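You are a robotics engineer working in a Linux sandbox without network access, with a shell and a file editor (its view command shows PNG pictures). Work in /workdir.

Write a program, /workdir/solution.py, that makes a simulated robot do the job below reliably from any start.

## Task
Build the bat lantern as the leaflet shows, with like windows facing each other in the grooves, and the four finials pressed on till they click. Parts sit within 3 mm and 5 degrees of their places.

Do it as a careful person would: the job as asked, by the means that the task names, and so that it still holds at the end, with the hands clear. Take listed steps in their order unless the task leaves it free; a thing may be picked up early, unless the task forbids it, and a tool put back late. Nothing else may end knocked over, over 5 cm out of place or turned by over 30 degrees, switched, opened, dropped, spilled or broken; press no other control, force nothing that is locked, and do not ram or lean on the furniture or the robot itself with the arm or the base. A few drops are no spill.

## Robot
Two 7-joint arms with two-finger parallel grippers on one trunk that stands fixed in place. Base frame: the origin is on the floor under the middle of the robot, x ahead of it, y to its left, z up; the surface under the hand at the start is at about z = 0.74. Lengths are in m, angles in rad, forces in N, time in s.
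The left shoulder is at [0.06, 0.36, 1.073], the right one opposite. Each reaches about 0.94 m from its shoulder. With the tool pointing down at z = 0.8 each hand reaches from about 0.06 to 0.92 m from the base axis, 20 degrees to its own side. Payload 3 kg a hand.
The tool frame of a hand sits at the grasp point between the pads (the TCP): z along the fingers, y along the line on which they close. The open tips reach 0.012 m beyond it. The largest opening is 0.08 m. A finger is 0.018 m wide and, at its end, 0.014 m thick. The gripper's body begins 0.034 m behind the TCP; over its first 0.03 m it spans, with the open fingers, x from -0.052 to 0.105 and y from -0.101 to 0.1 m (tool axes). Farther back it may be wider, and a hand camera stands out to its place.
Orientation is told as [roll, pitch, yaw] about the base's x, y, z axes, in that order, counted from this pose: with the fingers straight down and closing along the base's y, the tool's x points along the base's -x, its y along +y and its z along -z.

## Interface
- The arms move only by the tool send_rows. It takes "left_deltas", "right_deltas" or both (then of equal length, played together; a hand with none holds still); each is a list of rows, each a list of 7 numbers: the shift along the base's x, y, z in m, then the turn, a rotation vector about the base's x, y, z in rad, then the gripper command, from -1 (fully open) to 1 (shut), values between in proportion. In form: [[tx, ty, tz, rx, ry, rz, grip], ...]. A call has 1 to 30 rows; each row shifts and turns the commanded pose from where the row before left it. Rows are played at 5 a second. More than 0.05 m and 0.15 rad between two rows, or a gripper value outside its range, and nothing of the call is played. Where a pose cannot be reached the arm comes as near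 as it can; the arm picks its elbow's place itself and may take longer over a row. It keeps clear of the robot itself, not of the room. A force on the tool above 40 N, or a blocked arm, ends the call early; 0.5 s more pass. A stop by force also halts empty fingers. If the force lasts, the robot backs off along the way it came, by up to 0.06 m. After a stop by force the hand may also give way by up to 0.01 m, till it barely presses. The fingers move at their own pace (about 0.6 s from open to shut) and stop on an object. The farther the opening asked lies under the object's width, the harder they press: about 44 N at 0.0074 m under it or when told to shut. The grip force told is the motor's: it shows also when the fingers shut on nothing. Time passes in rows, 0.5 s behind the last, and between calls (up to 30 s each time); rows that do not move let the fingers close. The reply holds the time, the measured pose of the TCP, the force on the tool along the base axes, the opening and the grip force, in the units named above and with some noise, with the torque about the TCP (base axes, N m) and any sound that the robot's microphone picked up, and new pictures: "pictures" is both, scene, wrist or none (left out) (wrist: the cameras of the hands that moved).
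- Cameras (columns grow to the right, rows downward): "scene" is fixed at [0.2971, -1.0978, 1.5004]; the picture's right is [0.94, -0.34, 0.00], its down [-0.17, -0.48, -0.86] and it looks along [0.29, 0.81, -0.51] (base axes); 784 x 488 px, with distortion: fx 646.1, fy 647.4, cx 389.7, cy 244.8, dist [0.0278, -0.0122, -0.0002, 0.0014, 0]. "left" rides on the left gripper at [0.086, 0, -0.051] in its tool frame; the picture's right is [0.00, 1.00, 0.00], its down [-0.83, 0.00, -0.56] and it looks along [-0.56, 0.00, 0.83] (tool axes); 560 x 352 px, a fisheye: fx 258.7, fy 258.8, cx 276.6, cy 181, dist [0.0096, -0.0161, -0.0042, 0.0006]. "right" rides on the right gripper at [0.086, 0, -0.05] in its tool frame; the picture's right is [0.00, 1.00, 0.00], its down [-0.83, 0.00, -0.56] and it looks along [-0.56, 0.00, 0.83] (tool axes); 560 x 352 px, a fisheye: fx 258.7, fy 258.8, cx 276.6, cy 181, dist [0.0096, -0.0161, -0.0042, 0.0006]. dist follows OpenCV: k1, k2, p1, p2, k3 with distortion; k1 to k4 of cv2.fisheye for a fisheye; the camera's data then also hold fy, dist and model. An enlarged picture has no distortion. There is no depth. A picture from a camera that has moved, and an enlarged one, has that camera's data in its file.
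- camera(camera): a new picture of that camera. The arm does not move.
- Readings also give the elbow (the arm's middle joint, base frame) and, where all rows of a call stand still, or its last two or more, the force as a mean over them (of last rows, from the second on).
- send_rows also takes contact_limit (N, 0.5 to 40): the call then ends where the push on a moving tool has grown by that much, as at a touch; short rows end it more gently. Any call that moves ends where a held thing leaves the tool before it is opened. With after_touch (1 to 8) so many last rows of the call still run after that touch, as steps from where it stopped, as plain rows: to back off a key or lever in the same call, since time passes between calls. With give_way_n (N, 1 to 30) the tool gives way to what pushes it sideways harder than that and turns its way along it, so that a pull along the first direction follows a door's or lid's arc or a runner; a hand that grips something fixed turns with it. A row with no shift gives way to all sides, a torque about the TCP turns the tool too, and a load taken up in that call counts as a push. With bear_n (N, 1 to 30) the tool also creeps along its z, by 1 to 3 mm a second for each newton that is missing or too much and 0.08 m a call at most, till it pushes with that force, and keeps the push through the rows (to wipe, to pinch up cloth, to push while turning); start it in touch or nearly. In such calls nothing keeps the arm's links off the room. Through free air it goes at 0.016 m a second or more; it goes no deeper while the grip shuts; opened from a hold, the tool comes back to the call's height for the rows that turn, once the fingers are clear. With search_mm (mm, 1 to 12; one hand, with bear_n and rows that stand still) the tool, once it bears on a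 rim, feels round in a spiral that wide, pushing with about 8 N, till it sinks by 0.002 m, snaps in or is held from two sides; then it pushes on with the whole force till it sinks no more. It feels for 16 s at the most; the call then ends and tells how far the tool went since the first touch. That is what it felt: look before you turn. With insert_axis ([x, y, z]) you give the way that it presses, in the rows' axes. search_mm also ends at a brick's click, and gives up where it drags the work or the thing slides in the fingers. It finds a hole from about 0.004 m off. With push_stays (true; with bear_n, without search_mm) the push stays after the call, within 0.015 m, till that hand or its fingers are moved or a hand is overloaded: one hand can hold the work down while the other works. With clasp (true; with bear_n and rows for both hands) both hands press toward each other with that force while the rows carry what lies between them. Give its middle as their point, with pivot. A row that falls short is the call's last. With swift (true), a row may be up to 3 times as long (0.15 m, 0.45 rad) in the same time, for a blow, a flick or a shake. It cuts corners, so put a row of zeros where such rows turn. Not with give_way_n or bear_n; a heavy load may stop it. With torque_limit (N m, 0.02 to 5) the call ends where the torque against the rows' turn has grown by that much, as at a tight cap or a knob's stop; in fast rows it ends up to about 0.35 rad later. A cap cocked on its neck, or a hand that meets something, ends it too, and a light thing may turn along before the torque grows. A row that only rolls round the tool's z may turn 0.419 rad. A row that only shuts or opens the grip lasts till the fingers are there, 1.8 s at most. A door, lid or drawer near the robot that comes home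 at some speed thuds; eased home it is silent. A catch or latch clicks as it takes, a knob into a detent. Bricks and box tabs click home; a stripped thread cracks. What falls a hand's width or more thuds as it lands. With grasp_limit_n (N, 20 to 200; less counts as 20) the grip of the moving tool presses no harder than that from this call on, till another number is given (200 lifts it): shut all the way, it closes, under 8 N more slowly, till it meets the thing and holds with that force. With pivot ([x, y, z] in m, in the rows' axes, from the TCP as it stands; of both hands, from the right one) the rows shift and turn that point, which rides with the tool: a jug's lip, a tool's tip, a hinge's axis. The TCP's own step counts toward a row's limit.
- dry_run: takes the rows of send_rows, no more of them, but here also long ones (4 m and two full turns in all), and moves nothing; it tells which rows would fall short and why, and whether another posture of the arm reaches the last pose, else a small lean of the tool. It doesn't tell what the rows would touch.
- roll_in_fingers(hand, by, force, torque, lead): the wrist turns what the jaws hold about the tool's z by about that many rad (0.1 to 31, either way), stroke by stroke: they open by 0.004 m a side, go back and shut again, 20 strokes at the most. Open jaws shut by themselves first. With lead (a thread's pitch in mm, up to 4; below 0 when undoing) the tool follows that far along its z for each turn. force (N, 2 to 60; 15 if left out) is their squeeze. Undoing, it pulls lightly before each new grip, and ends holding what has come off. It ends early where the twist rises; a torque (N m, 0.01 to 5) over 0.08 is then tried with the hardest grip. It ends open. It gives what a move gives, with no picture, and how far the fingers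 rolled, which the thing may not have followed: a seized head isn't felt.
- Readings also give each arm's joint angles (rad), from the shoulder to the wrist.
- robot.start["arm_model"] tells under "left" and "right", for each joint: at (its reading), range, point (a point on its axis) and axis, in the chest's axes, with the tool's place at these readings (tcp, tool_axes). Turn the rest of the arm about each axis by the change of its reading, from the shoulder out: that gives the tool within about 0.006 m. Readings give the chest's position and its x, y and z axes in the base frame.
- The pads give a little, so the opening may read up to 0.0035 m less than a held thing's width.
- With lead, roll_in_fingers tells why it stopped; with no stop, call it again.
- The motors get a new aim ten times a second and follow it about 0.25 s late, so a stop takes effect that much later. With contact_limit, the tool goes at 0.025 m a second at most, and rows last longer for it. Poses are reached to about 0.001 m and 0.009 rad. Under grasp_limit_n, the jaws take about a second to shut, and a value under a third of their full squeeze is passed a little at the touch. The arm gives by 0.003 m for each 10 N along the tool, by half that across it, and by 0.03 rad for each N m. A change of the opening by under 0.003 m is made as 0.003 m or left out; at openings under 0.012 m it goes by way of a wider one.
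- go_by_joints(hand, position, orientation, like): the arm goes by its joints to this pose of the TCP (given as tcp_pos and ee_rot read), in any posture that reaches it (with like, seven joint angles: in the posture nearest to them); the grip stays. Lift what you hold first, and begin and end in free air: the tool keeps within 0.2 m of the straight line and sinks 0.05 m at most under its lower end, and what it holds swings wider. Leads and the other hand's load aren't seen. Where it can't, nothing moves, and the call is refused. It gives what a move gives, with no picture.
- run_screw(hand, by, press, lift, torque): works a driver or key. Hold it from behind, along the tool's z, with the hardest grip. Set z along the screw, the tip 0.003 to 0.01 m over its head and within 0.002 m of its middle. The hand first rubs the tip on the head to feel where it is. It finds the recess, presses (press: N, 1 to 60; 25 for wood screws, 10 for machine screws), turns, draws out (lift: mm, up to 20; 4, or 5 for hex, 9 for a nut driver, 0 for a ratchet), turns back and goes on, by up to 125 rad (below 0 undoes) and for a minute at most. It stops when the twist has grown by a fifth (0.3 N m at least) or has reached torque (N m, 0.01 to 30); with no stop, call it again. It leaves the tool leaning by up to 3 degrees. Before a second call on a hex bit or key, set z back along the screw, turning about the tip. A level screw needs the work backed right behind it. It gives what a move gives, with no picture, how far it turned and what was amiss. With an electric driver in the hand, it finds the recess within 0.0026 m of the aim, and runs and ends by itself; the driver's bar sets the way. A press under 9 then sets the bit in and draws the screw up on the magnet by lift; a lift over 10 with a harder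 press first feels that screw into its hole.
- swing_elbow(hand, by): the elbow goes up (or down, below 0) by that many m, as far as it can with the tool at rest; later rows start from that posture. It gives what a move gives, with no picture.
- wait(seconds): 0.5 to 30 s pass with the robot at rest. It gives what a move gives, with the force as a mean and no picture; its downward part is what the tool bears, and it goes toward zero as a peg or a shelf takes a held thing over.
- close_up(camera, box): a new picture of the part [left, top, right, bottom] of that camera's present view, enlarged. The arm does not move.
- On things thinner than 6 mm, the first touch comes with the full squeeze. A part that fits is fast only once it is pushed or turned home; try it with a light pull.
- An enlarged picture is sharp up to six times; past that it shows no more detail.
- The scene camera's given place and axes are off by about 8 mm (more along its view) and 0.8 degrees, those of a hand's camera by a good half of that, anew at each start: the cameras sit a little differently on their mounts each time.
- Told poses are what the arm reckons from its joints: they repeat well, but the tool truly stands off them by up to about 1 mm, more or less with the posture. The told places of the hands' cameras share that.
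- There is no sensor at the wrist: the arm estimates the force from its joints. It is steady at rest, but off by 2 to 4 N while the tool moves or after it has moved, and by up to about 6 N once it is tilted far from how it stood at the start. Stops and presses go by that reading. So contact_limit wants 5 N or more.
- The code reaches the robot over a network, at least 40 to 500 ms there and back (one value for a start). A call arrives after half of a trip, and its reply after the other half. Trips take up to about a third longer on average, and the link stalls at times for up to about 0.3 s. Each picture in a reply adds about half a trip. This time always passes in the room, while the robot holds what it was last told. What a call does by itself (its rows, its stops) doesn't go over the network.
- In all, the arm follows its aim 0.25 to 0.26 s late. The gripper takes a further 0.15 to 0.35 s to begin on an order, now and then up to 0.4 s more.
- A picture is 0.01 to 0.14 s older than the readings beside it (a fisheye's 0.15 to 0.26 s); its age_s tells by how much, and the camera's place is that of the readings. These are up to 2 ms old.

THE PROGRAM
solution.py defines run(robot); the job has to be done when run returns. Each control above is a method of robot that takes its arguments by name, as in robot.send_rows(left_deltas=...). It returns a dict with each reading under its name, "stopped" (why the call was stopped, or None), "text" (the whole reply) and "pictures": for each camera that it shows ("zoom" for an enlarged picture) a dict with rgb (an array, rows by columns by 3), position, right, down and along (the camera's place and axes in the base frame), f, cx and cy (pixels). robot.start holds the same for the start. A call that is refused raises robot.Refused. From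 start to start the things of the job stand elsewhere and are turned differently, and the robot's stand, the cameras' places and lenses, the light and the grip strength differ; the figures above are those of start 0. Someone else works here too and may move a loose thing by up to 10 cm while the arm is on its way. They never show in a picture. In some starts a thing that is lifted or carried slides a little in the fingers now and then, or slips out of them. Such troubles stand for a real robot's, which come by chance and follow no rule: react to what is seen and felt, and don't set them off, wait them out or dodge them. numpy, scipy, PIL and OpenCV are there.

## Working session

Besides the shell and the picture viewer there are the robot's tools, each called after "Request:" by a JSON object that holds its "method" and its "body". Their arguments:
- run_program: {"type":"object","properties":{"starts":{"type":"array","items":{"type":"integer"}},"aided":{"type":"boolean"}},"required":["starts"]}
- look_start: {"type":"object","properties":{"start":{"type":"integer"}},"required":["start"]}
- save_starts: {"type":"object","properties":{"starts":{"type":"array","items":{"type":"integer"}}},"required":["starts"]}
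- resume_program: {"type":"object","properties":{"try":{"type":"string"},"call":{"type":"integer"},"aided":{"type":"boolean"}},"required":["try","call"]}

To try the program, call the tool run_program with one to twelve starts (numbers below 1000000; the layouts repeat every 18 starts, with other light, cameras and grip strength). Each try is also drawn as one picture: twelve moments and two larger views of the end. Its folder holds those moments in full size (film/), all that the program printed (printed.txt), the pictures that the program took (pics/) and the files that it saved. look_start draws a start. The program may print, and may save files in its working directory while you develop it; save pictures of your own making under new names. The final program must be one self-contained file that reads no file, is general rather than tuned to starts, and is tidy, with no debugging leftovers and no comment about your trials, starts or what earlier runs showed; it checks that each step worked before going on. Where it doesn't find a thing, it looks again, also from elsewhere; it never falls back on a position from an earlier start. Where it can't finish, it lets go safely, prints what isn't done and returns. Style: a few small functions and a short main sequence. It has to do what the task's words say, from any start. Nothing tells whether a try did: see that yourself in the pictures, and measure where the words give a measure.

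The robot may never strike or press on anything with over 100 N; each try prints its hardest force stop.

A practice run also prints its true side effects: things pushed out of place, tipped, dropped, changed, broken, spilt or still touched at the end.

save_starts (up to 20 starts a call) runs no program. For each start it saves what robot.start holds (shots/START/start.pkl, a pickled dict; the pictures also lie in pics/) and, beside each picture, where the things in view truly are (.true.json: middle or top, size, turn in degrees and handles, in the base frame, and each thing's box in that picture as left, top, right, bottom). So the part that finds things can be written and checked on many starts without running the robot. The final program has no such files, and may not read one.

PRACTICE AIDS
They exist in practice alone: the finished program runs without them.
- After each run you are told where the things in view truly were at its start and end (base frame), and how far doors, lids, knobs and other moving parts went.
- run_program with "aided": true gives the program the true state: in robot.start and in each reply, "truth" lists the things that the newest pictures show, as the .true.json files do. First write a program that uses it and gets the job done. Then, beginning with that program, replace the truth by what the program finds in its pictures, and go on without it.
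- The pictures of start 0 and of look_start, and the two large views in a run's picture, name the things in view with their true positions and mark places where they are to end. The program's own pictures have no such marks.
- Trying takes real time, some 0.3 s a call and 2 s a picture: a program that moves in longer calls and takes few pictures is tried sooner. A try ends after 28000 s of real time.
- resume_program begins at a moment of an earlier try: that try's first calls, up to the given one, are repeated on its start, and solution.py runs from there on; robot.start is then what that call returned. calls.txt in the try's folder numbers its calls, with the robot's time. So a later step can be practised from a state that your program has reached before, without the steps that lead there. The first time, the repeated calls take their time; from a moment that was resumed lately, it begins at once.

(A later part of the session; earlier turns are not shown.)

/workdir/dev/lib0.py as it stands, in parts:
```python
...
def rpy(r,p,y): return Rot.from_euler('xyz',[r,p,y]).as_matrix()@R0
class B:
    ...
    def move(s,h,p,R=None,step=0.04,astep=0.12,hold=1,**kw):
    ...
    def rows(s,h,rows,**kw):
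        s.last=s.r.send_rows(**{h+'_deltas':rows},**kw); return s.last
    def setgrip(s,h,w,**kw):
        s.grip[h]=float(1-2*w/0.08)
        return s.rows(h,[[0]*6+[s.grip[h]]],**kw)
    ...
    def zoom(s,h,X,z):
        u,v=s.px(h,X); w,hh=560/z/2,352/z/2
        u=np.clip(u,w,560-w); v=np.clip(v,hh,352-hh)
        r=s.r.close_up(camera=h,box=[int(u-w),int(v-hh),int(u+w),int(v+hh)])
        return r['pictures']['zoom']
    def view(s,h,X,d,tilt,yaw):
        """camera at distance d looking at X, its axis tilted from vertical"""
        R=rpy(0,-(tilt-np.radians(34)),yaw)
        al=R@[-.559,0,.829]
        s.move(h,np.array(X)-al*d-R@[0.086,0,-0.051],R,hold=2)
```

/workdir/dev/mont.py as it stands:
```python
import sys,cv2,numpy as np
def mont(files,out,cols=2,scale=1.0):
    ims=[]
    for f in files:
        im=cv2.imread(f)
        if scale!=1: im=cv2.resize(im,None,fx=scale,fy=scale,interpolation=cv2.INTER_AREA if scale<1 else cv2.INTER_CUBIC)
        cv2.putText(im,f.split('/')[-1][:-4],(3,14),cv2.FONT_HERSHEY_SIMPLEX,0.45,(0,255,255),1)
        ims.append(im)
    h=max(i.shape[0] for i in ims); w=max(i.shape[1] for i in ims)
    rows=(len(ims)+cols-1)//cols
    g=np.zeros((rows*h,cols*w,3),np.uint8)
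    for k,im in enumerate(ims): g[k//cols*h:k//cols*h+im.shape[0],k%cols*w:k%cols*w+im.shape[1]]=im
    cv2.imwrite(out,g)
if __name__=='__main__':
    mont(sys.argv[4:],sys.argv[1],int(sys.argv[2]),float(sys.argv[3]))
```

Request:
{"method": "run_program", "body": {"starts": [0], "aided": true}}

```text
start 0: the program ran to its end; ended at 194 s after 104 calls; force stops 0; side effects: none; picture: runs/005_start0/film.png
truly, at the start (base frame, m): lantern base middle [0.66, -0.03, 0.754], turned -90.0 degrees; pillar candle middle [0.524, 0.041, 0.775], turned -52.0 degrees; grooved post middle [0.65, 0.205, 0.804], turned -90.0 degrees; bat window middle [0.7, -0.18, 0.791], turned -90.0 degrees; grooved post middle [0.65, 0.135, 0.804], turned -90.0 degrees; bat window middle [0.77, -0.18, 0.791], turned -90.0 degrees; grooved post middle [0.725, 0.205, 0.804], turned -90.0 degrees; star window middle [0.7, -0.29, 0.791], turned -90.0 degrees; grooved post middle [0.725, 0.135, 0.804], turned -90.0 degrees; star window middle [0.77, -0.29, 0.791], turned -90.0 degrees; top frame middle [0.6, -0.18, 0.758], turned -90.0 degrees; lantern roof middle [0.735, -0.401, 0.77], turned -38.0 degrees; finial middle [0.736, 0.24, 0.753], turned 7.0 degrees; finial middle [0.78, 0.047, 0.753], turned -26.0 degrees; finial middle [0.758, 0.131, 0.753], turned -10.0 degrees; finial middle [0.614, 0.181, 0.753], turned -15.0 degrees
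truly, at the end (base frame, m): lantern base middle [0.66, -0.03, 0.754], turned -90.0 degrees; pillar candle middle [0.55, 0.1, 0.775], turned -53.0 degrees; grooved post middle [0.65, 0.205, 0.804], turned -90.0 degrees; bat window middle [0.7, -0.18, 0.791], turned -90.0 degrees; grooved post middle [0.65, 0.135, 0.804], turned -90.0 degrees; bat window middle [0.77, -0.18, 0.791], turned -90.0 degrees; grooved post middle [0.725, 0.205, 0.804], turned -90.0 degrees; star window middle [0.702, -0.29, 0.791], turned -90.0 degrees; grooved post middle [0.725, 0.135, 0.804], turned -90.0 degrees; star window middle [0.77, -0.29, 0.791], turned -90.0 degrees; top frame middle [0.6, -0.18, 0.758], turned -90.0 degrees; lantern roof middle [0.581, -0.329, 0.771], turned 3.0 degrees; finial middle [0.736, 0.24, 0.753], turned 7.0 degrees; finial middle [0.78, 0.047, 0.753], turned -26.0 degrees; finial middle [0.758, 0.131, 0.753], turned -10.0 degrees; finial middle [0.613, 0.181, 0.753], turned -15.0 degrees
t err [ 0.6 -0.3  0.3] [ 0.007  -0.     -0.0018] [-0.1, 0.1, 1.5] [-0.017, 0.625, 0.131, 1.841, -0.11, 0.682, -1.393] 140.3
held 0.0024 43.3 [0.0, 0.0, 1.6]
right err [-0.1 -0.4 -0.4] [-0.002   0.002  -0.0018] [0.7, -0.9, 1.8] [-0.016, 0.586, 0.133, 1.847, -0.113, 0.717, -1.389] 145.1
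right err [-1.   0.2  0.3] [-0.002  -0.      0.0092] [0.4, 1.4, -0.7] [-0.037, 0.393, 0.162, 1.812, -0.079, 0.942, -1.419] 147.1
held 0.0024 44.1 [0.4, 1.4, -0.7]
right err [ 0.9  0.6 -0.1] [0.    0.    0.002] [-0.2, 0.9, 0.2] [0.351, 0.044, 0.248, 2.213, -0.012, 0.888, 0.606] 151.0
right err [-0.2 -0.7 -0.3] [-0.002  -0.003  -0.0118] [-1.0, 0.3, 1.4] [-0.035, 0.393, 0.159, 1.812, -0.077, 0.939, -1.401] 156.8
right err [-1.   0.1  0. ] [0.004  0.     0.0052] [0.6, 0.8, 1.4] [0.0, 0.592, 0.115, 1.852, -0.094, 0.703, -1.408] 158.8
right err [ 0.5 -0.3  0.5] [ 0.003  -0.     -0.0038] [-0.9, 1.8, 0.1] [0.003, 0.623, 0.112, 1.843, -0.096, 0.681, -1.4] 161.1
chest axes: [[1.0, 0.0, 0.0], [0.0, 1.0, 0.0], [0.0, 0.0, 1.0]]
right err [0.1 0.3 0.4] [-0.004  -0.      0.0052] [-0.9, -0.4, 0.4] [-0.017, 0.394, 0.141, 1.806, -0.072, 0.946, -1.421] 164.6
right err [ 0.6 -0.3 -0.5] [ 0.004  0.002 -0.002] [0.2, -0.6, 0.8] [0.304, 0.456, -0.035, 1.709, 0.023, 0.979, 0.262] 168.5
right err [-0.2 -0.2  0. ] [-0.    -0.002 -0.002] [-0.1, 0.9, 1.2] [0.3, 0.653, -0.028, 1.754, 0.023, 0.735, 0.262] 172.4
right err [-0.3  0.   0.8] [-0.    -0.004 -0.002] [-0.5, 0.4, -0.5] [0.3, 0.67, -0.028, 1.751, 0.024, 0.719, 0.262] 173.8
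held 0.0684 43.7 [-0.4, 0.1, -0.5]
right err [-0.1 -0.2 -0.7] [-0.    -0.002 -0.002] [0.5, 0.7, -0.8] [0.3, 0.635, -0.028, 1.756, 0.023, 0.749, 0.262] 179.0
right err [ 0.3 -0.1  0.8] [-0.001 -0.002  0.007] [-0.1, 0.6, 0.3] [0.298, 0.452, -0.028, 1.71, 0.014, 0.979, 0.26] 181.0
held 0.0684 44.2 [-0.1, 0.6, 0.3]
right err [-0.1  0.5 -0.3] [-0.004  0.007  0.004] [-0.3, 0.1, 0.5] [0.497, 0.045, 0.103, 2.208, -0.003, 0.897, 0.6] 183.3
right err [-0.5 -0.4 -1. ] [-0.    -0.004 -0.004] [-1.5, -0.9, 1.6] [0.328, 0.45, -0.063, 1.719, 0.033, 0.969, 0.257] 186.4
right err [-0.3  0.2  1. ] [ 0.     0.    -0.003] [-1.3, -0.4, 0.7] [0.319, 0.642, -0.049, 1.752, 0.044, 0.747, 0.251] 188.3
right err [-0.1  0.3  0.3] [ 0.002 -0.    -0.003] [0.6, -1.4, 2.5] [0.318, 0.672, -0.047, 1.747, 0.045, 0.723, 0.25] 190.7
chest axes: [[1.0, 0.0, 0.0], [0.0, 1.0, 0.0], [0.0, 0.0, 1.0]]
right err [ 0.4 -0.1  0.7] [ 0.     0.002 -0.003] [0.0, 0.0, 0.0] [0.319, 0.454, -0.052, 1.709, 0.028, 0.983, 0.258] 194.1
```

```bash
cd /workdir; R=$(ls -d runs/* | tail -1); grep -v -E "^(right|left) err" $R/printed.txt;  python3 dev/mont.py pics/m1.png 4 0.85 $(ls $R/pics/*.png | grep -v 000_)
```

```text
held 0.0178 44.3 [-1.4, -0.3, 0.9]
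held 0.0178 44.4 [-1.1, -1.5, -0.6]
chest axes: [[1.0, 0.0, 0.0001], [0.0, 1.0, 0.0], [-0.0001, 0.0, 1.0]]
held 0.0288 43.9 [-0.3, 0.3, 1.0]
held 0.0288 44.0 [-0.1, -0.6, -0.7]
STOP stopped in row 7 (left hand): the force on the tool changed by as much as was asked; the commanded pose now lies on the row's line, as far along as the tool got
stopped in row 7 (left hand): the force on the tool changed by as much as was asked; the commanded pose now lies on the row's line, as far along as the tool got
held 0.0216 44.0 [-1.2, 1.3, 7.9]
held 0.0216 44.4 [-0.4, 0.9, -0.3]
STOP stopped in row 7 (right hand): the force on the tool changed by as much as was asked; the commanded pose now lies on the row's line, as far along as the tool got
stopped in row 7 (right hand): the force on the tool changed by as much as was asked; the commanded pose now lies on the row's line, as far along as the tool got
held 0.0118 43.9 [-0.5, 1.2, 1.6]
held 0.0118 44.4 [-1.1, -0.1, 0.9]
chest axes: [[1.0, 0.0, 0.0001], [0.0, 1.0, 0.0], [-0.0001, 0.0, 1.0]]
held 0.0024 43.3 [0.0, 0.0, 1.6]
held 0.0024 44.1 [0.4, 1.4, -0.7]
chest axes: [[1.0, 0.0, 0.0], [0.0, 1.0, 0.0], [0.0, 0.0, 1.0]]
held 0.0684 43.7 [-0.4, 0.1, -0.5]
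held 0.0684 44.2 [-0.1, 0.6, 0.3]
chest axes: [[1.0, 0.0, 0.0], [0.0, 1.0, 0.0], [0.0, 0.0, 1.0]]
```

View /workdir/pics/m1.png

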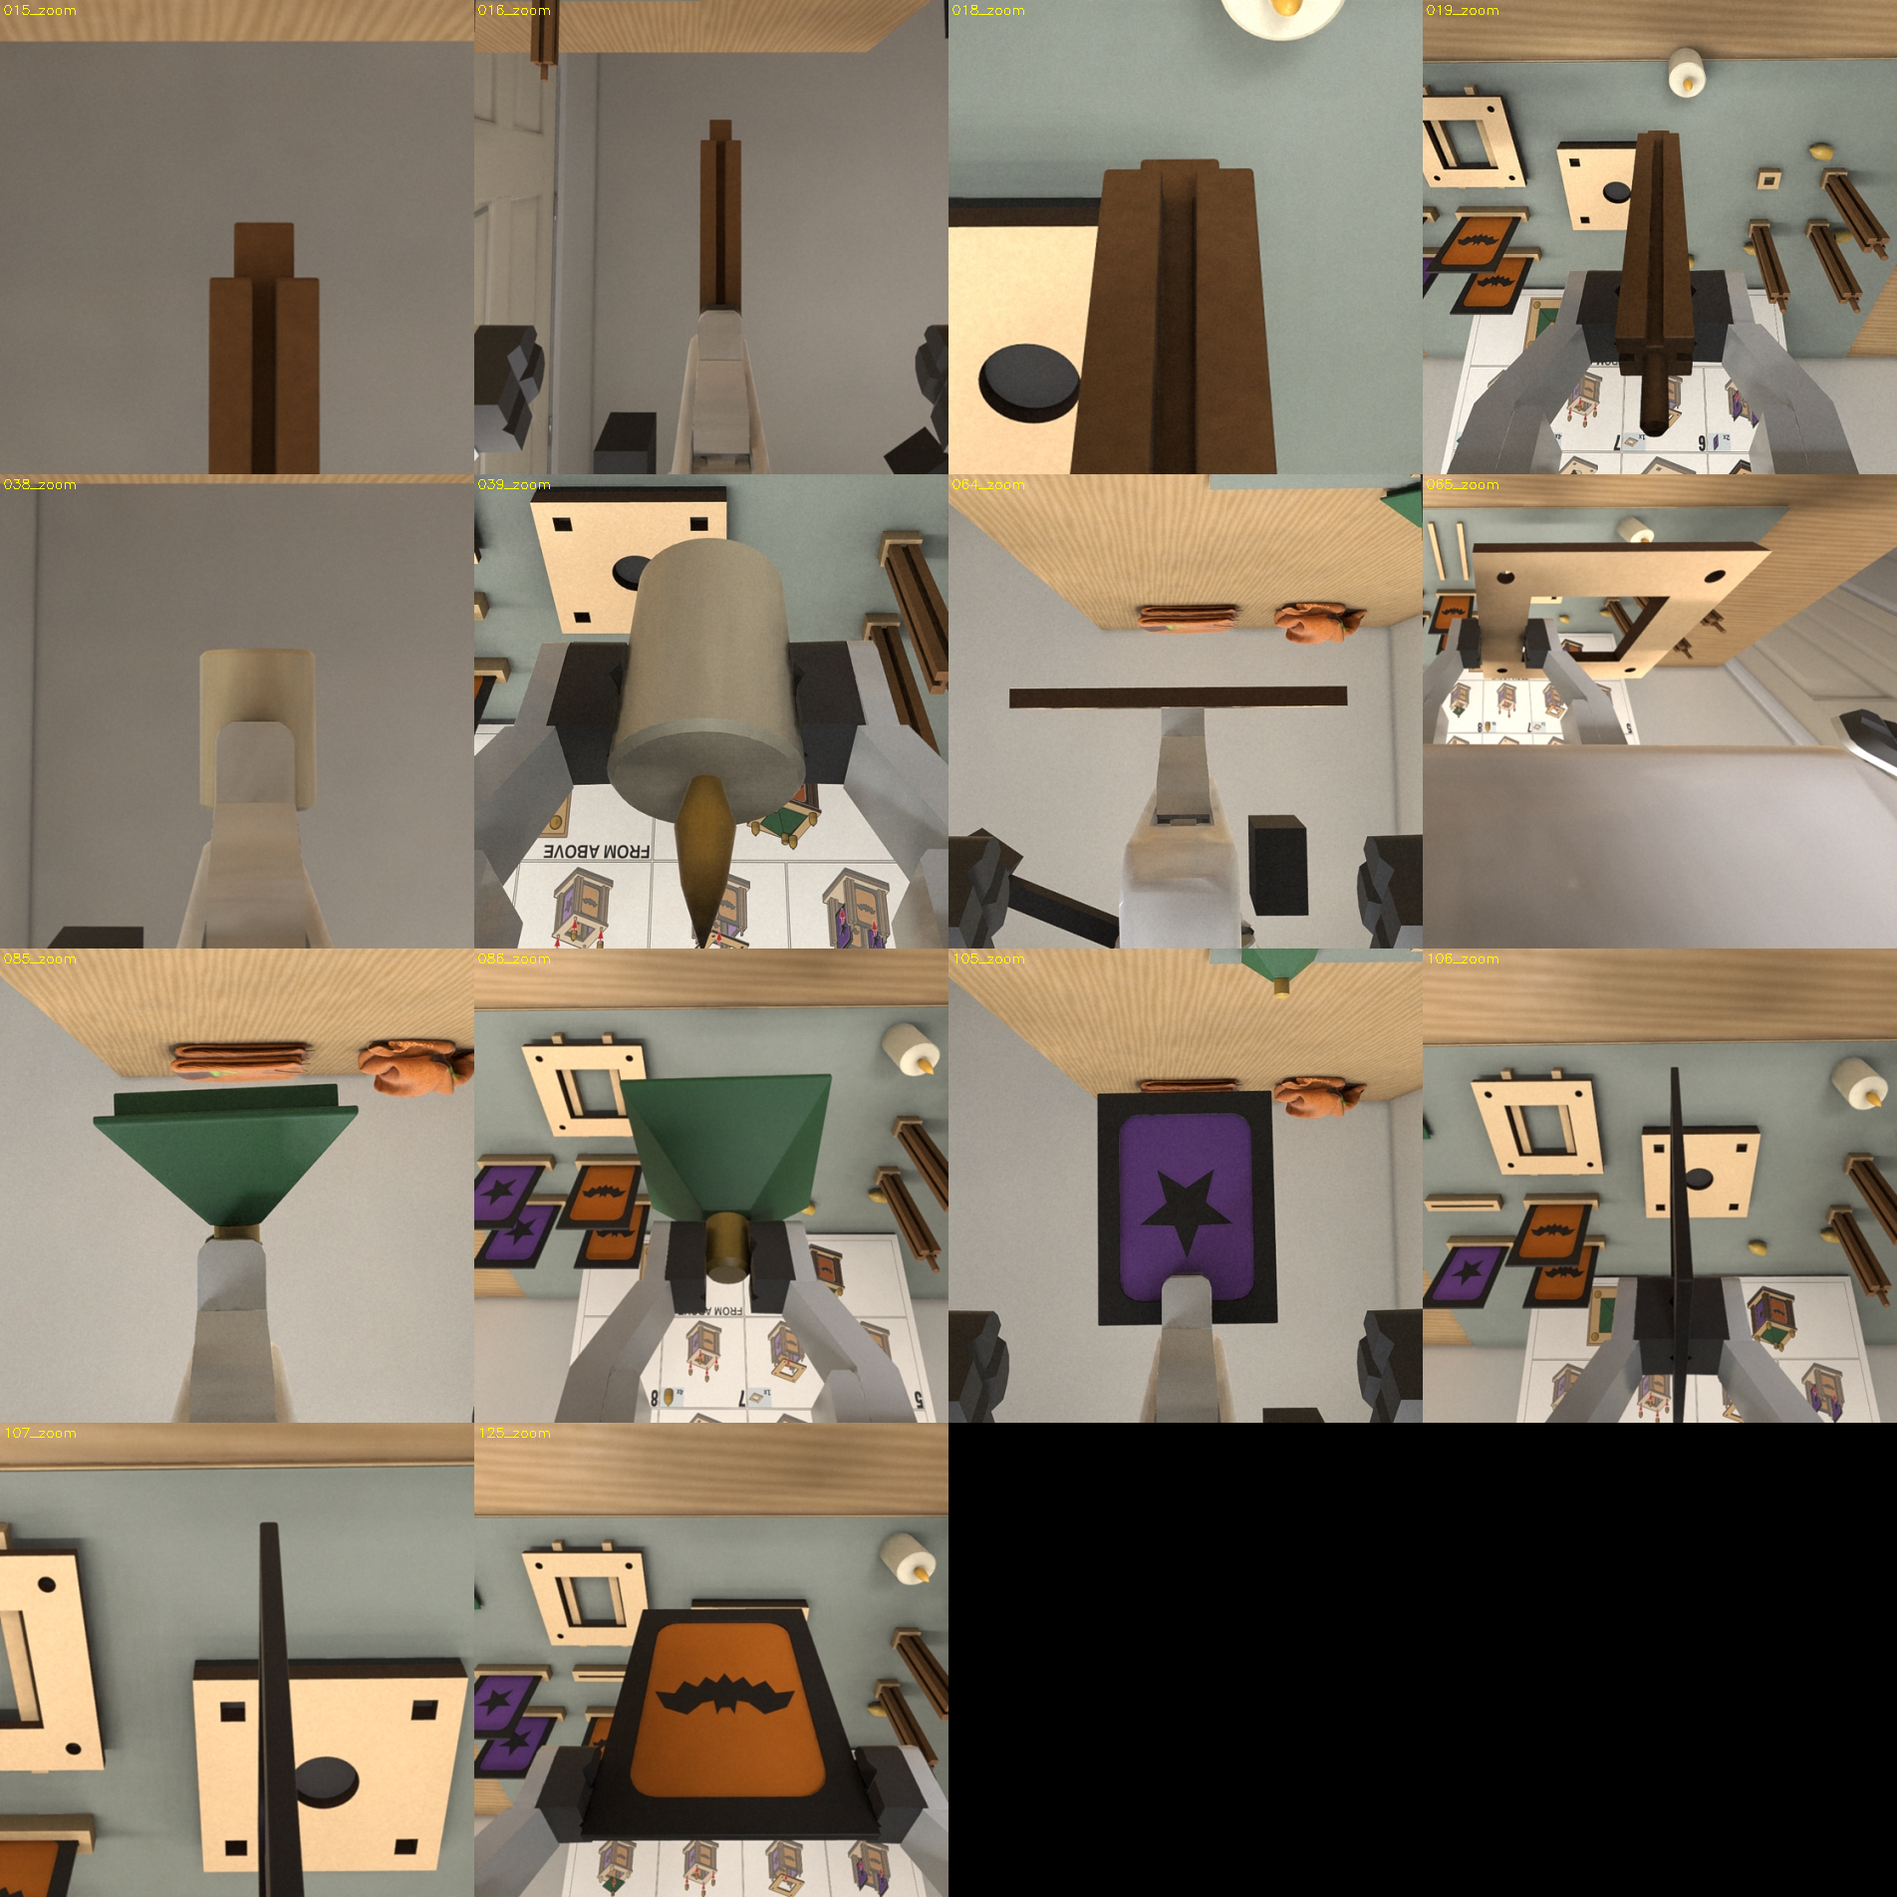

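```bash
cd /workdir; cat > dev/e4.py <<'EOF'
def run(robot):
    b=B(robot); rad=np.radians
    h='left'
    def msg(): return [l for l in b.last['text'].splitlines() if not l.startswith(('left_','right_','chest','clock','left joints','right joints'))]
    def things(name): return [(t['centre'],t['tilt'],t['yaw']) for t in robot.camera(camera='left')['truth'] if t['name']==name]
    b.setgrip(h,0.0)
    for lean in [0,15,30,40,-15,-30,-45]:
        R=rpy(0,-rad(lean),rad(-90)) if lean>0 else rpy(0,-rad(lean),rad(90))
        R=rpy(0,-rad(lean),0) if lean>=0 else rpy(0,-rad(lean),rad(90))
        b.move(h,[0.47,0.3,0.82],R); b.move(h,[0.47,0.3,0.762],R)
        b.rows(h,[[0,0,-0.0005,0,0,0,1]]*30,contact_limit=5)
        print('LEAN',lean,b.last['left_tcp_pos'],b.last['left_wrist_force'],b.last['left_torque'],msg())
        b.rows(h,[[0,0,0.03,0,0,0,1]]*2)
    b.move(h,[0.5,0.25,0.9],rpy(0,0,0))
    print(b.last['left_joint angles'])
    r=robot.go_by_joints(hand='left',position=[0.52,0.1,0.95],orientation=[0,0,0],like=[0.3,0.2,0.2,2.1,0,0.8,0.5]); b.last=r; print(r['text'])
    # move the candle away, then take the finial at (0.78,0.047)
    X=np.array([0.78,0.047,0.7535])
    b.setgrip(h,0.03)
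    R=rpy(0,-rad(15),rad(-15))
    print(things('finial'))
EOF
cat dev/lib0.py dev/e4.py > solution.py
```

```text
(no output)
```

Request:
{"method": "run_program", "body": {"starts": [0], "aided": true}}

```text
start 0: the program ran to its end; ended at 84 s after 33 calls; force stops 1, the hardest at 40 N; side effects: none; picture: runs/006_start0/film.png
truly, at the start (base frame, m): lantern base middle [0.66, -0.03, 0.754], turned -90.0 degrees; pillar candle middle [0.524, 0.041, 0.775], turned -52.0 degrees; grooved post middle [0.65, 0.205, 0.804], turned -90.0 degrees; bat window middle [0.7, -0.18, 0.791], turned -90.0 degrees; grooved post middle [0.65, 0.135, 0.804], turned -90.0 degrees; bat window middle [0.77, -0.18, 0.791], turned -90.0 degrees; grooved post middle [0.725, 0.205, 0.804], turned -90.0 degrees; star window middle [0.7, -0.29, 0.791], turned -90.0 degrees; grooved post middle [0.725, 0.135, 0.804], turned -90.0 degrees; star window middle [0.77, -0.29, 0.791], turned -90.0 degrees; top frame middle [0.6, -0.18, 0.758], turned -90.0 degrees; lantern roof middle [0.735, -0.401, 0.77], turned -38.0 degrees; finial middle [0.736, 0.24, 0.753], turned 7.0 degrees; finial middle [0.78, 0.047, 0.753], turned -26.0 degrees; finial middle [0.758, 0.131, 0.753], turned -10.0 degrees; finial middle [0.614, 0.181, 0.753], turned -15.0 degrees
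truly, at the end (base frame, m): lantern base middle [0.66, -0.03, 0.754], turned -90.0 degrees; pillar candle middle [0.524, 0.041, 0.775], turned -52.0 degrees; grooved post middle [0.65, 0.205, 0.804], turned -90.0 degrees; bat window middle [0.7, -0.18, 0.791], turned -90.0 degrees; grooved post middle [0.65, 0.135, 0.804], turned -90.0 degrees; bat window middle [0.77, -0.18, 0.791], turned -90.0 degrees; grooved post middle [0.725, 0.205, 0.804], turned -90.0 degrees; star window middle [0.7, -0.29, 0.791], turned -90.0 degrees; grooved post middle [0.725, 0.135, 0.804], turned -90.0 degrees; star window middle [0.77, -0.29, 0.791], turned -90.0 degrees; top frame middle [0.6, -0.18, 0.758], turned -90.0 degrees; lantern roof middle [0.735, -0.401, 0.77], turned -38.0 degrees; finial middle [0.78, 0.047, 0.753], turned -26.0 degrees; finial middle [0.758, 0.131, 0.753], turned -10.0 degrees; finial middle [0.614, 0.181, 0.753], turned -15.0 degrees; bat lantern kit board middle [0.78, -0.03, 0.749], turned -90.0 degrees
9, 1.246, 0.731, 0.712] 47.5
left err [ 0.1 -0.5  0.4] [-0.0022  0.0019  0.0017] [0.1, -0.4, 0.6] [1.162, 0.649, -0.925, 2.499, 1.47, 0.754, 0.559] 49.0
LEAN -15 [0.47, 0.2999, 0.7539] [1.4, -0.6, 1.2] [-0.01, -0.09, 0.1] ['stops so far: 1, the hardest at 40 N', "stopped in row 22 (left hand): the force on the tool changed by as much as was asked; the commanded pose now lies on the row's line, as far along as the tool got"]
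left err [-0.4 -0.6  0.7] [ 0.0036 -0.0043  0.0007] [0.5, -0.8, 0.0] [1.115, 0.424, -1.054, 2.552, 1.344, 0.915, 0.515] 57.5
left err [-0.8  0.3 -0.3] [-0.0034  0.     -0.0018] [-0.4, -1.5, 1.0] [0.977, 0.632, -0.89, 2.48, 1.536, 0.99, 0.379] 59.0
LEAN -30 [0.47, 0.3002, 0.7549] [0.1, -0.7, 2.1] [0.09, 0.0, 0.23] ['stops so far: 1, the hardest at 40 N', "stopped in row 16 (left hand): the force on the tool changed by as much as was asked; the commanded pose now lies on the row's line, as far along as the tool got"]
left err [ 0.  -0.3  0.4] [ 0.0054  0.005  -0.0027] [1.9, -1.5, 0.7] [0.89, 0.478, -0.967, 2.499, 1.405, 1.203, 0.377] 66.3
left err [ 0.   0.  -0.5] [ 0.0004 -0.0014  0.0036] [-0.6, -2.2, 1.0] [0.782, 0.67, -0.831, 2.436, 1.559, 1.257, 0.26] 67.9
LEAN -45 [0.4699, 0.2997, 0.755] [-1.3, -1.6, 2.7] [0.24, -0.2, 0.14] ['stops so far: 1, the hardest at 40 N', "stopped in row 17 (left hand): the force on the tool changed by as much as was asked; the commanded pose now lies on the row's line, as far along as the tool got"]
left err [-0.2  0.3 -0.1] [ 0.004  0.004 -0.003] [-1.2, -0.4, 0.8] [1.705, 0.209, -1.421, 2.538, 0.367, 0.609, -0.023] 77.7
[1.705, 0.209, -1.421, 2.538, 0.367, 0.609, -0.023]
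clock: 81.2
left_tcp_pos: [0.5204, 0.1001, 0.9504]
left_ee_rot: [0.004, 0.0, -0.003]
left_wrist_force: [-0.1, -0.5, -0.4]
left_torque: [-0.04, 0.03, 0.02]
left_opening: 0.0
left_finger_force: 0.0
left_joint angles: [0.485, 0.108, 0.03, 2.271, -0.01, 0.764, 0.518]
left_elbow: [0.1621, 0.3041, 1.3778]
right_tcp_pos: [0.5311, -0.182, 0.9987]
right_ee_rot: [0.0, 0.0, 0.0]
right_wrist_force: [0.8, -0.9, 1.4]
right_torque: [0.01, 0.09, 0.01]
right_opening: 0.0799
right_finger_force: 0.1
right_joint angles: [0.284, -0.04, 0.077, 2.316, 0.003, 0.866, 0.358]
right_elbow: [0.1251, -0.3341, 1.392]
chest position: [0.0002, 0.0001, 1.0729]
chest axes: [[1.0, 0.0, -0.0001], [0.0, 1.0, 0.0], [0.0001, 0.0, 1.0]]
stops so far: 1, the hardest at 40 N
[([0.78, 0.047, 0.753], 90, -26.0), ([0.758, 0.131, 0.753], 90, -10.0), ([0.614, 0.181, 0.753], 90, -15.0)]
```

```bash
cd /workdir; R=$(ls -d runs/* | tail -1); cat $R/printed.txt | cut -c1-330; tail -4 $R/calls.txt
```

```text
left err [-0.1  0.4  0.2] [ 0.     0.002 -0.002] [-0.9, -1.1, 1.3] [0.061, 0.171, 0.073, 2.672, -0.044, 0.302, 0.173] 4.1
left err [-0.2 -0.1 -0.3] [-0.002 -0.003  0.003] [0.0, 0.1, 0.1] [0.091, 0.372, 0.035, 2.634, -0.084, 0.134, 0.211] 5.6
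LEAN 0 [0.4699, 0.2996, 0.7522] [-0.1, -1.4, 1.7] [0.21, -0.05, 0.15] ["stopped in row 22 (left hand): the force on the tool changed by as much as was asked; the commanded pose now lies on the row's line, as far along as the tool got"]
left err [ 0.7 -0.3  0. ] [ 0.0029  0.0058 -0.0002] [-0.8, 0.3, 0.5] [0.421, 0.206, -0.319, 2.796, -0.298, -0.11, 0.414] 14.1
left err [-0.5  0.2 -0.5] [-0.     -0.0032 -0.002 ] [-1.0, -0.1, 2.5] [0.398, 0.447, -0.284, 2.74, -0.274, -0.304, 0.428] 15.6
LEAN 15 [0.47, 0.3002, 0.7542] [0.3, -1.3, 0.0] [0.25, -0.06, 0.07] ['stops so far: 1, the hardest at 40 N', 'stopped in row 19 (left hand): the force on the tool passed its limit at 40 N (the readings are from after the stop); the commanded pose is now the measured one']
left err [ 0.5 -0.3  0.6] [ 0.0017  0.0056 -0.002 ] [-1.0, 0.3, 0.4] [0.602, 0.353, -0.405, 2.882, -0.021, -0.571, 0.272] 23.3
left err [ 0.4 -0.3 56.5] [ 0.0017  0.0056 -0.002 ] [0.9, 0.2, 2.3] [0.599, 0.361, -0.401, 2.878, -0.023, -0.578, 0.276] 24.4
LEAN 30 [0.4719, 0.299, 0.8077] [-0.3, 0.7, 1.0] [0.01, -0.18, 0.06] ['stops so far: 1, the hardest at 40 N']
left err [ 1.9 -0.9 30. ] [0.0038 0.1241 0.007 ] [0.1, 0.1, 0.0] [0.754, 0.267, -0.532, 2.922, 0.042, -0.567, 0.239] 33.8
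left err [ 1.8 -1.  85.8] [0.0055 0.1241 0.0062] [0.2, -0.6, -0.4] [0.747, 0.278, -0.525, 2.918, 0.033, -0.572, 0.248] 35.0
LEAN 40 [0.4732, 0.2984, 0.8373] [0.7, 0.3, 0.8] [0.13, -0.05, 0.02] ['stops so far: 1, the hardest at 40 N']
left err [ 0.2  0.  -0.5] [-0.0012  0.0029  0.0024] [-0.3, -1.0, 0.2] [1.332, 0.478, -1.134, 2.569, 1.246, 0.731, 0.712] 47.5
left err [ 0.1 -0.5  0.4] [-0.0022  0.0019  0.0017] [0.1, -0.4, 0.6] [1.162, 0.649, -0.925, 2.499, 1.47, 0.754, 0.559] 49.0
LEAN -15 [0.47, 0.2999, 0.7539] [1.4, -0.6, 1.2] [-0.01, -0.09, 0.1] ['stops so far: 1, the hardest at 40 N', "stopped in row 22 (left hand): the force on the tool changed by as much as was asked; the commanded pose now lies on the row's line, as far along as the tool got"]
left err [-0.4 -0.6  0.7] [ 0.0036 -0.0043  0.0007] [0.5, -0.8, 0.0] [1.115, 0.424, -1.054, 2.552, 1.344, 0.915, 0.515] 57.5
left err [-0.8  0.3 -0.3] [-0.0034  0.     -0.0018] [-0.4, -1.5, 1.0] [0.977, 0.632, -0.89, 2.48, 1.536, 0.99, 0.379] 59.0
LEAN -30 [0.47, 0.3002, 0.7549] [0.1, -0.7, 2.1] [0.09, 0.0, 0.23] ['stops so far: 1, the hardest at 40 N', "stopped in row 16 (left hand): the force on the tool changed by as much as was asked; the commanded pose now lies on the row's line, as far along as the tool got"]
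left err [ 0.  -0.3  0.4] [ 0.0054  0.005  -0.0027] [1.9, -1.5, 0.7] [0.89, 0.478, -0.967, 2.499, 1.405, 1.203, 0.377] 66.3
left err [ 0.   0.  -0.5] [ 0.0004 -0.0014  0.0036] [-0.6, -2.2, 1.0] [0.782, 0.67, -0.831, 2.436, 1.559, 1.257, 0.26] 67.9
LEAN -45 [0.4699, 0.2997, 0.755] [-1.3, -1.6, 2.7] [0.24, -0.2, 0.14] ['stops so far: 1, the hardest at 40 N', "stopped in row 17 (left hand): the force on the tool changed by as much as was asked; the commanded pose now lies on the row's line, as far along as the tool got"]
left err [-0.2  0.3 -0.1] [ 0.004  0.004 -0.003] [-1.2, -0.4, 0.8] [1.705, 0.209, -1.421, 2.538, 0.367, 0.609, -0.023] 77.7
[1.705, 0.209, -1.421, 2.538, 0.367, 0.609, -0.023]
clock: 81.2
left_tcp_pos: [0.5204, 0.1001, 0.9504]
left_ee_rot: [0.004, 0.0, -0.003]
left_wrist_force: [-0.1, -0.5, -0.4]
left_torque: [-0.04, 0.03, 0.02]
left_opening: 0.0
left_finger_force: 0.0
left_joint angles: [0.485, 0.108, 0.03, 2.271, -0.01, 0.764, 0.518]
left_elbow: [0.1621, 0.3041, 1.3778]
right_tcp_pos: [0.5311, -0.182, 0.9987]
right_ee_rot: [0.0, 0.0, 0.0]
right_wrist_force: [0.8, -0.9, 1.4]
right_torque: [0.01, 0.09, 0.01]
right_opening: 0.0799
right_finger_force: 0.1
right_joint angles: [0.284, -0.04, 0.077, 2.316, 0.003, 0.866, 0.358]
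right_elbow: [0.1251, -0.3341, 1.392]
chest position: [0.0002, 0.0001, 1.0729]
chest axes: [[1.0, 0.0, -0.0001], [0.0, 1.0, 0.0], [0.0001, 0.0, 1.0]]
stops so far: 1, the hardest at 40 N
[([0.78, 0.047, 0.753], 90, -26.0), ([0.758, 0.131, 0.753], 90, -10.0), ([0.614, 0.181, 0.753], 90, -15.0)]
30 77.7 s send_rows
31 81.2 s go_by_joints
32 82.7 s send_rows
33 83.1 s camera
```

```bash
cd /workdir; cat > /tmp/m.py <<'EOF'
import cv2,numpy as np,json
def crop(f,x0,y0,x1,y1,k):
    g=cv2.imread(f)[y0:y1,x0:x1]
    g=cv2.resize(g,None,fx=k,fy=k,interpolation=cv2.INTER_CUBIC)
    for x in range((x0+19)//20*20,x1,20): cv2.line(g,(int((x-x0+.5)*k),0),(int((x-x0+.5)*k),12),(0,255,255)); cv2.putText(g,str(x),(int((x-x0)*k),24),0,.35,(0,255,255))
    for y in range((y0+19)//20*20,y1,20): cv2.line(g,(0,int((y-y0+.5)*k)),(12,int((y-y0+.5)*k)),(0,255,255)); cv2.putText(g,str(y),(14,int((y-y0)*k)+4),0,.35,(0,255,255))
    return g
a=crop('runs/003_start0/pics/009_zoom.png',190,190,390,390,4)
b=crop('runs/005_start0/pics/085_zoom.png',100,100,440,440,800/340)
c=crop('runs/005_start0/pics/105_zoom.png',130,140,460,470,800/330)
d=crop('runs/005_start0/pics/125_zoom.png',110,170,510,570,2)
d=cv2.copyMakeBorder(d,0,800-d.shape[0],0,0,0)
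cv2.imwrite('pics/m1.png',np.vstack([np.hstack([a,b]),np.hstack([c,d])]))
for f in ['003_start0/pics/009','005_start0/pics/085','005_start0/pics/105','005_start0/pics/125','005_start0/pics/016','005_start0/pics/015','005_start0/pics/038']: print(open(f'runs/{f}_zoom.json').read())
EOF
python3 /tmp/m.py
```

```text
{"position": [0.5548, 0.2049, 0.9907], "right": [-0.004, 1.0, -0.0002], "down": [0.8268, 0.0034, 0.5625], "along": [0.5625, 0.0021, -0.8268], "f": 1413.3, "cx": 439.3, "cy": 816.0, "age_s": 0.223}
{"position": [0.5007, 0.1784, 0.951], "right": [1.0, 0.0007, 0.0005], "down": [-0.0004, -0.0893, 0.996], "along": [0.0007, -0.996, -0.0893], "f": 988.1, "cx": 286.4, "cy": 190.8, "age_s": 0.237}
{"position": [0.5007, 0.1785, 0.951], "right": [1.0, 0.0007, 0.0005], "down": [-0.0004, -0.0893, 0.996], "along": [0.0007, -0.996, -0.0893], "f": 720.1, "cx": 285.2, "cy": 212.0, "age_s": 0.234}
{"position": [0.4143, -0.0603, 1.0518], "right": [-0.0032, 1.0, -0.0031], "down": [0.832, 0.0044, 0.5548], "along": [0.5548, -0.0009, -0.832], "f": 428.4, "cx": 281.4, "cy": 216.1, "age_s": 0.242}
{"position": [0.501, -0.1994, 0.9505], "right": [-1.0, 0.0001, -0.0019], "down": [-0.0019, 0.078, 0.9969], "along": [0.0002, 0.9969, -0.078], "f": 562.5, "cx": 278.7, "cy": 166.4, "age_s": 0.222}
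{"position": [0.501, -0.1994, 0.9505], "right": [-1.0, 0.0001, -0.002], "down": [-0.0019, 0.0779, 0.9969], "along": [0.0002, 0.9969, -0.0779], "f": 1514.9, "cx": 277.5, "cy": 330.9, "age_s": 0.234}
{"position": [0.5009, -0.1994, 0.9505], "right": [-1.0, -0.0001, -0.002], "down": [-0.002, 0.078, 0.9969], "along": [0.0001, 0.9969, -0.078], "f": 988.9, "cx": 278.0, "cy": 195.0, "age_s": 0.218}
```

View /workdir/pics/m1.png

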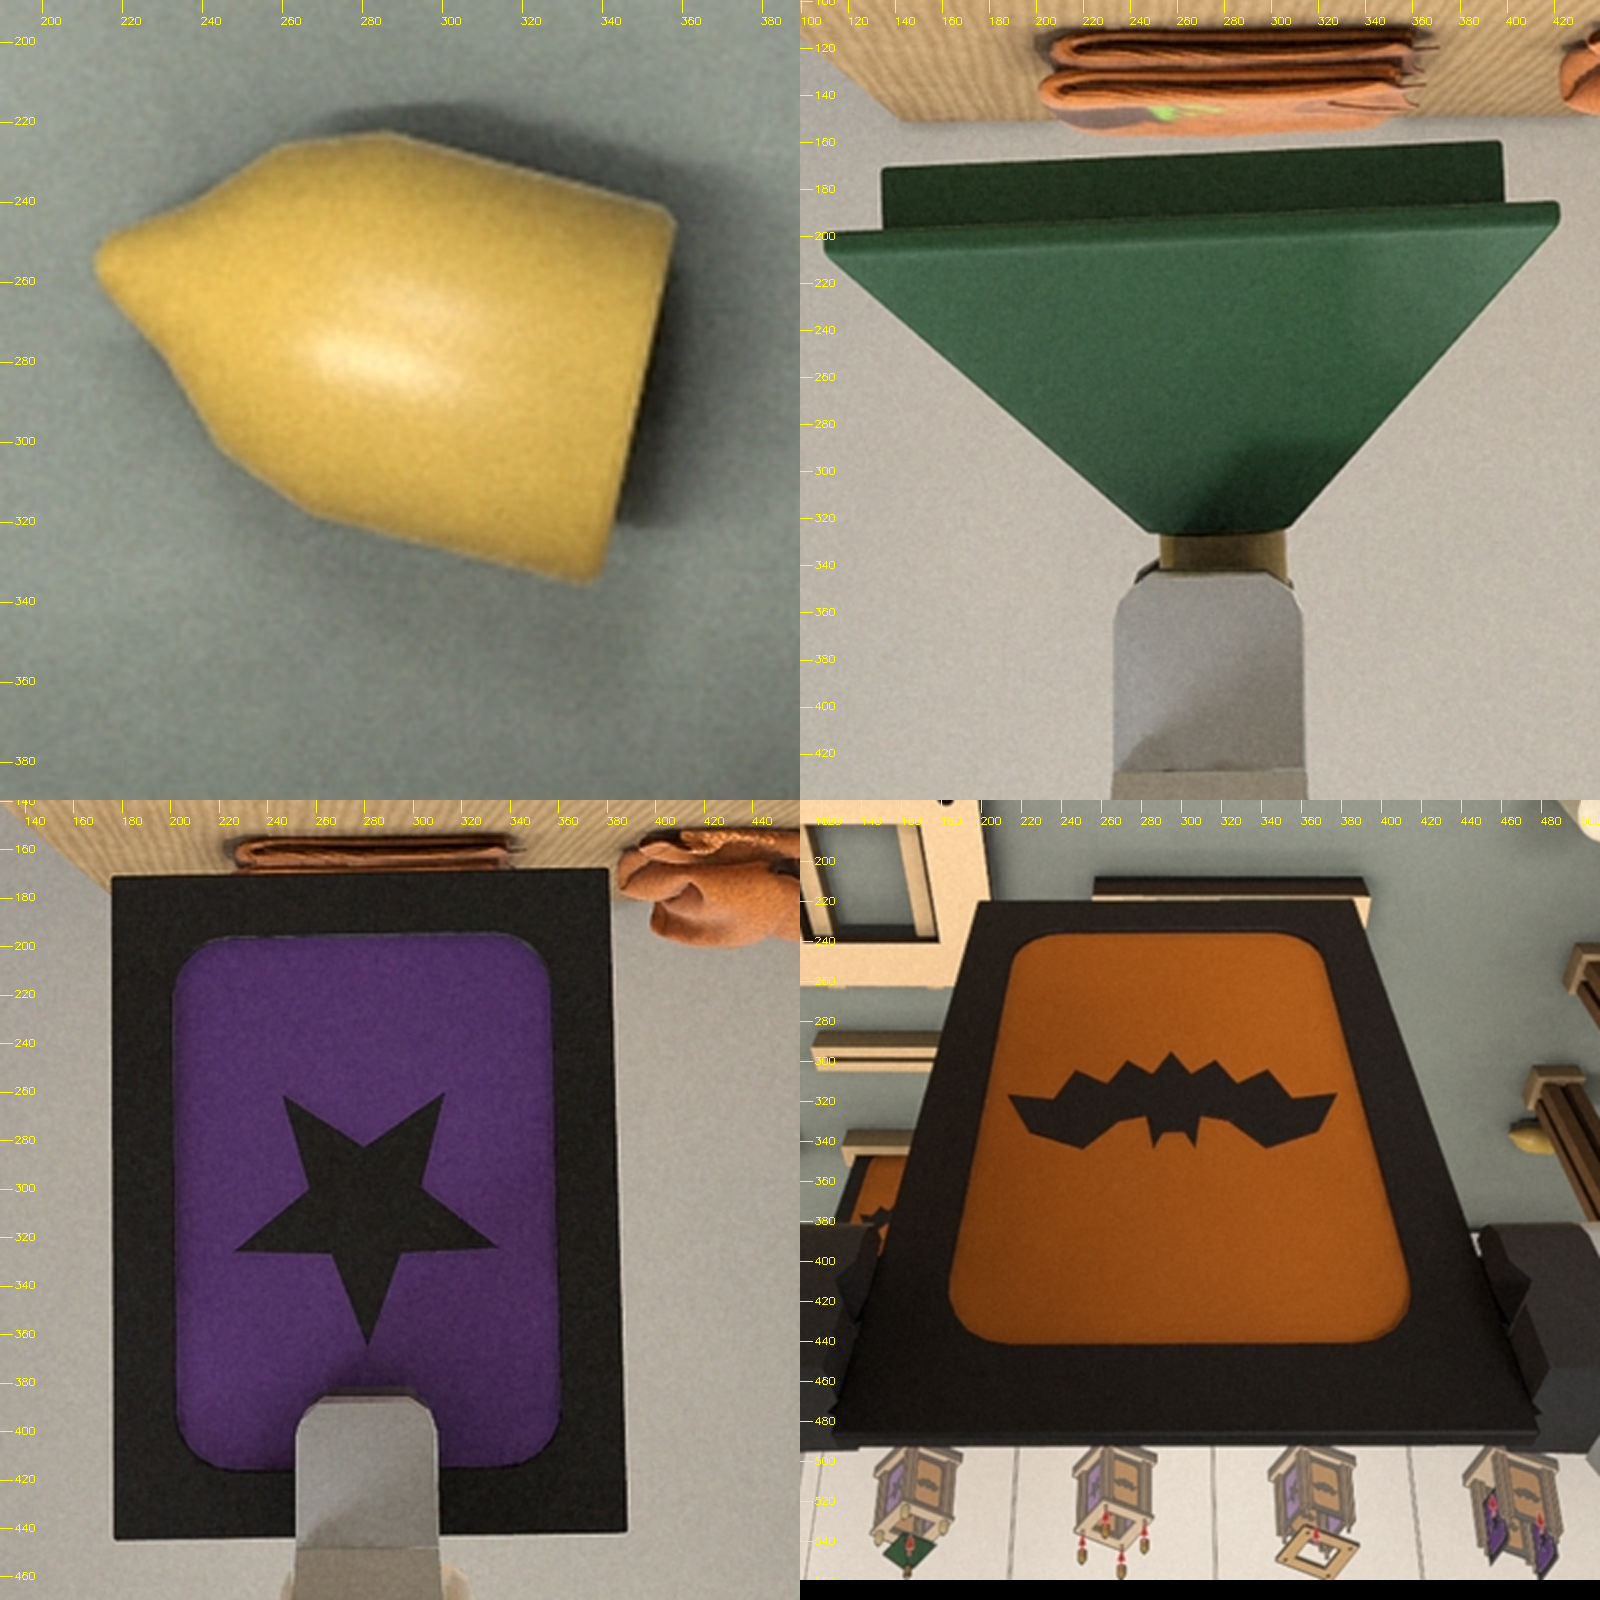

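```bash
cd /workdir; cat > /tmp/m.py <<'EOF'
import cv2,numpy as np,json
np.set_printoptions(precision=1,suppress=True,linewidth=200)
def px(pts,x0,y0,k,ox,oy): return np.array([((x-ox)/k+x0-.5,(y-oy)/k+y0-.5) for x,y in pts],'f4')
W=np.array([(-34.5,0),(34.5,0),(34.5,90),(-34.5,90)],'f4')
k=800/330
q=px([(112,877),(608,869),(628,1531),(114,1539)],130,140,k,0,800)
H=cv2.getPerspectiveTransform(q,W)
print(cv2.perspectiveTransform(px([(283,1094),(364,1146),(445,1092),(422,1188),(497,1247),(401,1254),(367,1347),(332,1254),(234,1251),(308,1190),(174,1200),(555,1200),(360,934),(250,1471),(232,936),(173,1000)],130,140,k,0,800)[None],H)[0])
q=px([(979,901),(1359,901),(1540,1432),(832,1432)],110,170,2,800,800)
H=cv2.getPerspectiveTransform(q,W)
print(cv2.perspectiveTransform(px([(1171,1051),(1190,1075),(1215,1060),(1237,1083),(1267,1069),(1294,1098),(1337,1093),(1320,1132),(1267,1147),(1232,1121),(1200,1116),(1196,1148),(1187,1132),(1163,1132),(1153,1148),(1147,1116),(1008,1094),(1026,1132),(1170,933),(1170,1343),(983,1100),(1364,1100)],110,170,2,800,800)[None],H)[0])
# leaflet / board by triangulating scene pictures is done later
for f in ['015','016','038']:
    g=cv2.imread(f'runs/005_start0/pics/{f}_zoom.png').astype(float); m=(g[...,2]-g[...,0])
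    w=(m[:, 220:380]>35).sum(1); print(f,[(i,int(w[i])) for i in range(100,400) if abs(w[i]-w[i-1])>3])
EOF
python3 /tmp/m.py
cat > dev/e5.py <<'EOF'
def run(robot):
    b=B(robot); rad=np.radians
    log=[]
    def keep(h,tag,p):
        log.append(dict(hand=h,tag=tag,pic=p,tcp=b.last[h+'_tcp_pos'],rot=b.last[h+'_ee_rot'],q=b.last[h+'_joint angles'],opening=b.last[h+'_opening']))
    truth=robot.start['truth']
    base=np.array([t for t in truth if t['name']=='lantern base'][0]['centre'])+[0,0,0.008]
    for h in ['left','right']: keep(h,'start',robot.start['pictures'][h])
    b.move('right',[0.45,-0.4,1.03],rpy(0,0,0)); b.move('left',[0.45,0.4,1.03],rpy(0,0,0))
    for h,s in [('left',1),('right',-1)]:
        for y in (0.36,0.12):
            b.move(h,[0.56,s*y,1.0],rpy(0,rad(15),0),hold=2); keep(h,'over',robot.camera(camera=h)['pictures'][h])
        for d,tilt,yaw in [(0.24,34,-15*s),(0.22,40,-70*s),(0.24,45,35*s),(0.22,20,-30*s),(0.24,55,-30*s)]:
            b.view(h,base+[0,0,0],d,rad(tilt),rad(yaw)); keep(h,'cal',b.zoom(h,base,2.4))
        for t in truth:
            c=np.array(t['centre'])
            if t['name'] in('finial','pillar candle') and s>0 or t['name']=='lantern roof' and s<0:
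                b.view(h,c,0.25,rad(34),0); keep(h,t['name'],b.zoom(h,c,6 if t['name']=='finial' else 3.5))
        b.move(h,[0.45,0.4*s,1.03],rpy(0,0,0))
    pickle.dump(dict(log=log,truth=truth,model=robot.start['arm_model']),open('data.pkl','wb'))
EOF
cat dev/lib0.py dev/e5.py > solution.py
```

```text
[[-11.1  30.6]
 [ -0.1  37.9]
 [ 11.2  30.7]
 [  7.8  43.7]
 [ 17.8  51.9]
 [  4.7  52.7]
 [ -0.1  65.1]
 [ -4.7  52.5]
 [-18.   51.9]
 [ -7.8  43.8]
 [-26.2  44.8]
 [ 25.9  45.7]
 [ -0.1   8.6]
 [-16.1  81.3]
 [-17.9   8.6]
 [-26.1  17.3]]
[[ -0.4  38.1]
 [  2.2  42.8]
 [  5.9  39.9]
 [  8.7  44.4]
 [ 13.2  41.7]
 [ 16.3  47.1]
 [ 22.4  46.2]
 [ 19.   53. ]
 [ 11.7  55.5]
 [  7.5  51.2]
 [  3.2  50.3]
 [  2.5  55.7]
 [  1.4  53. ]
 [ -1.8  53. ]
 [ -3.1  55.7]
 [ -3.9  50.3]
 [-23.1  46.4]
 [-19.9  53. ]
 [ -0.    9.6]
 [ -1.4  81.2]
 [-26.4  47.5]
 [ 25.9  47.5]]
015 [(263, 65), (328, 120), (329, 127), (337, 120), (340, 109)]
016 [(142, 23), (166, 46), (168, 40), (357, 17), (361, 5), (362, 1), (368, 8), (370, 4), (397, 4)]
038 [(206, 95), (207, 115), (208, 124), (289, 125), (290, 104), (293, 89), (294, 74), (295, 69), (300, 56), (386, 49), (387, 74), (388, 134), (391, 121), (392, 109), (393, 103), (396, 94)]
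```

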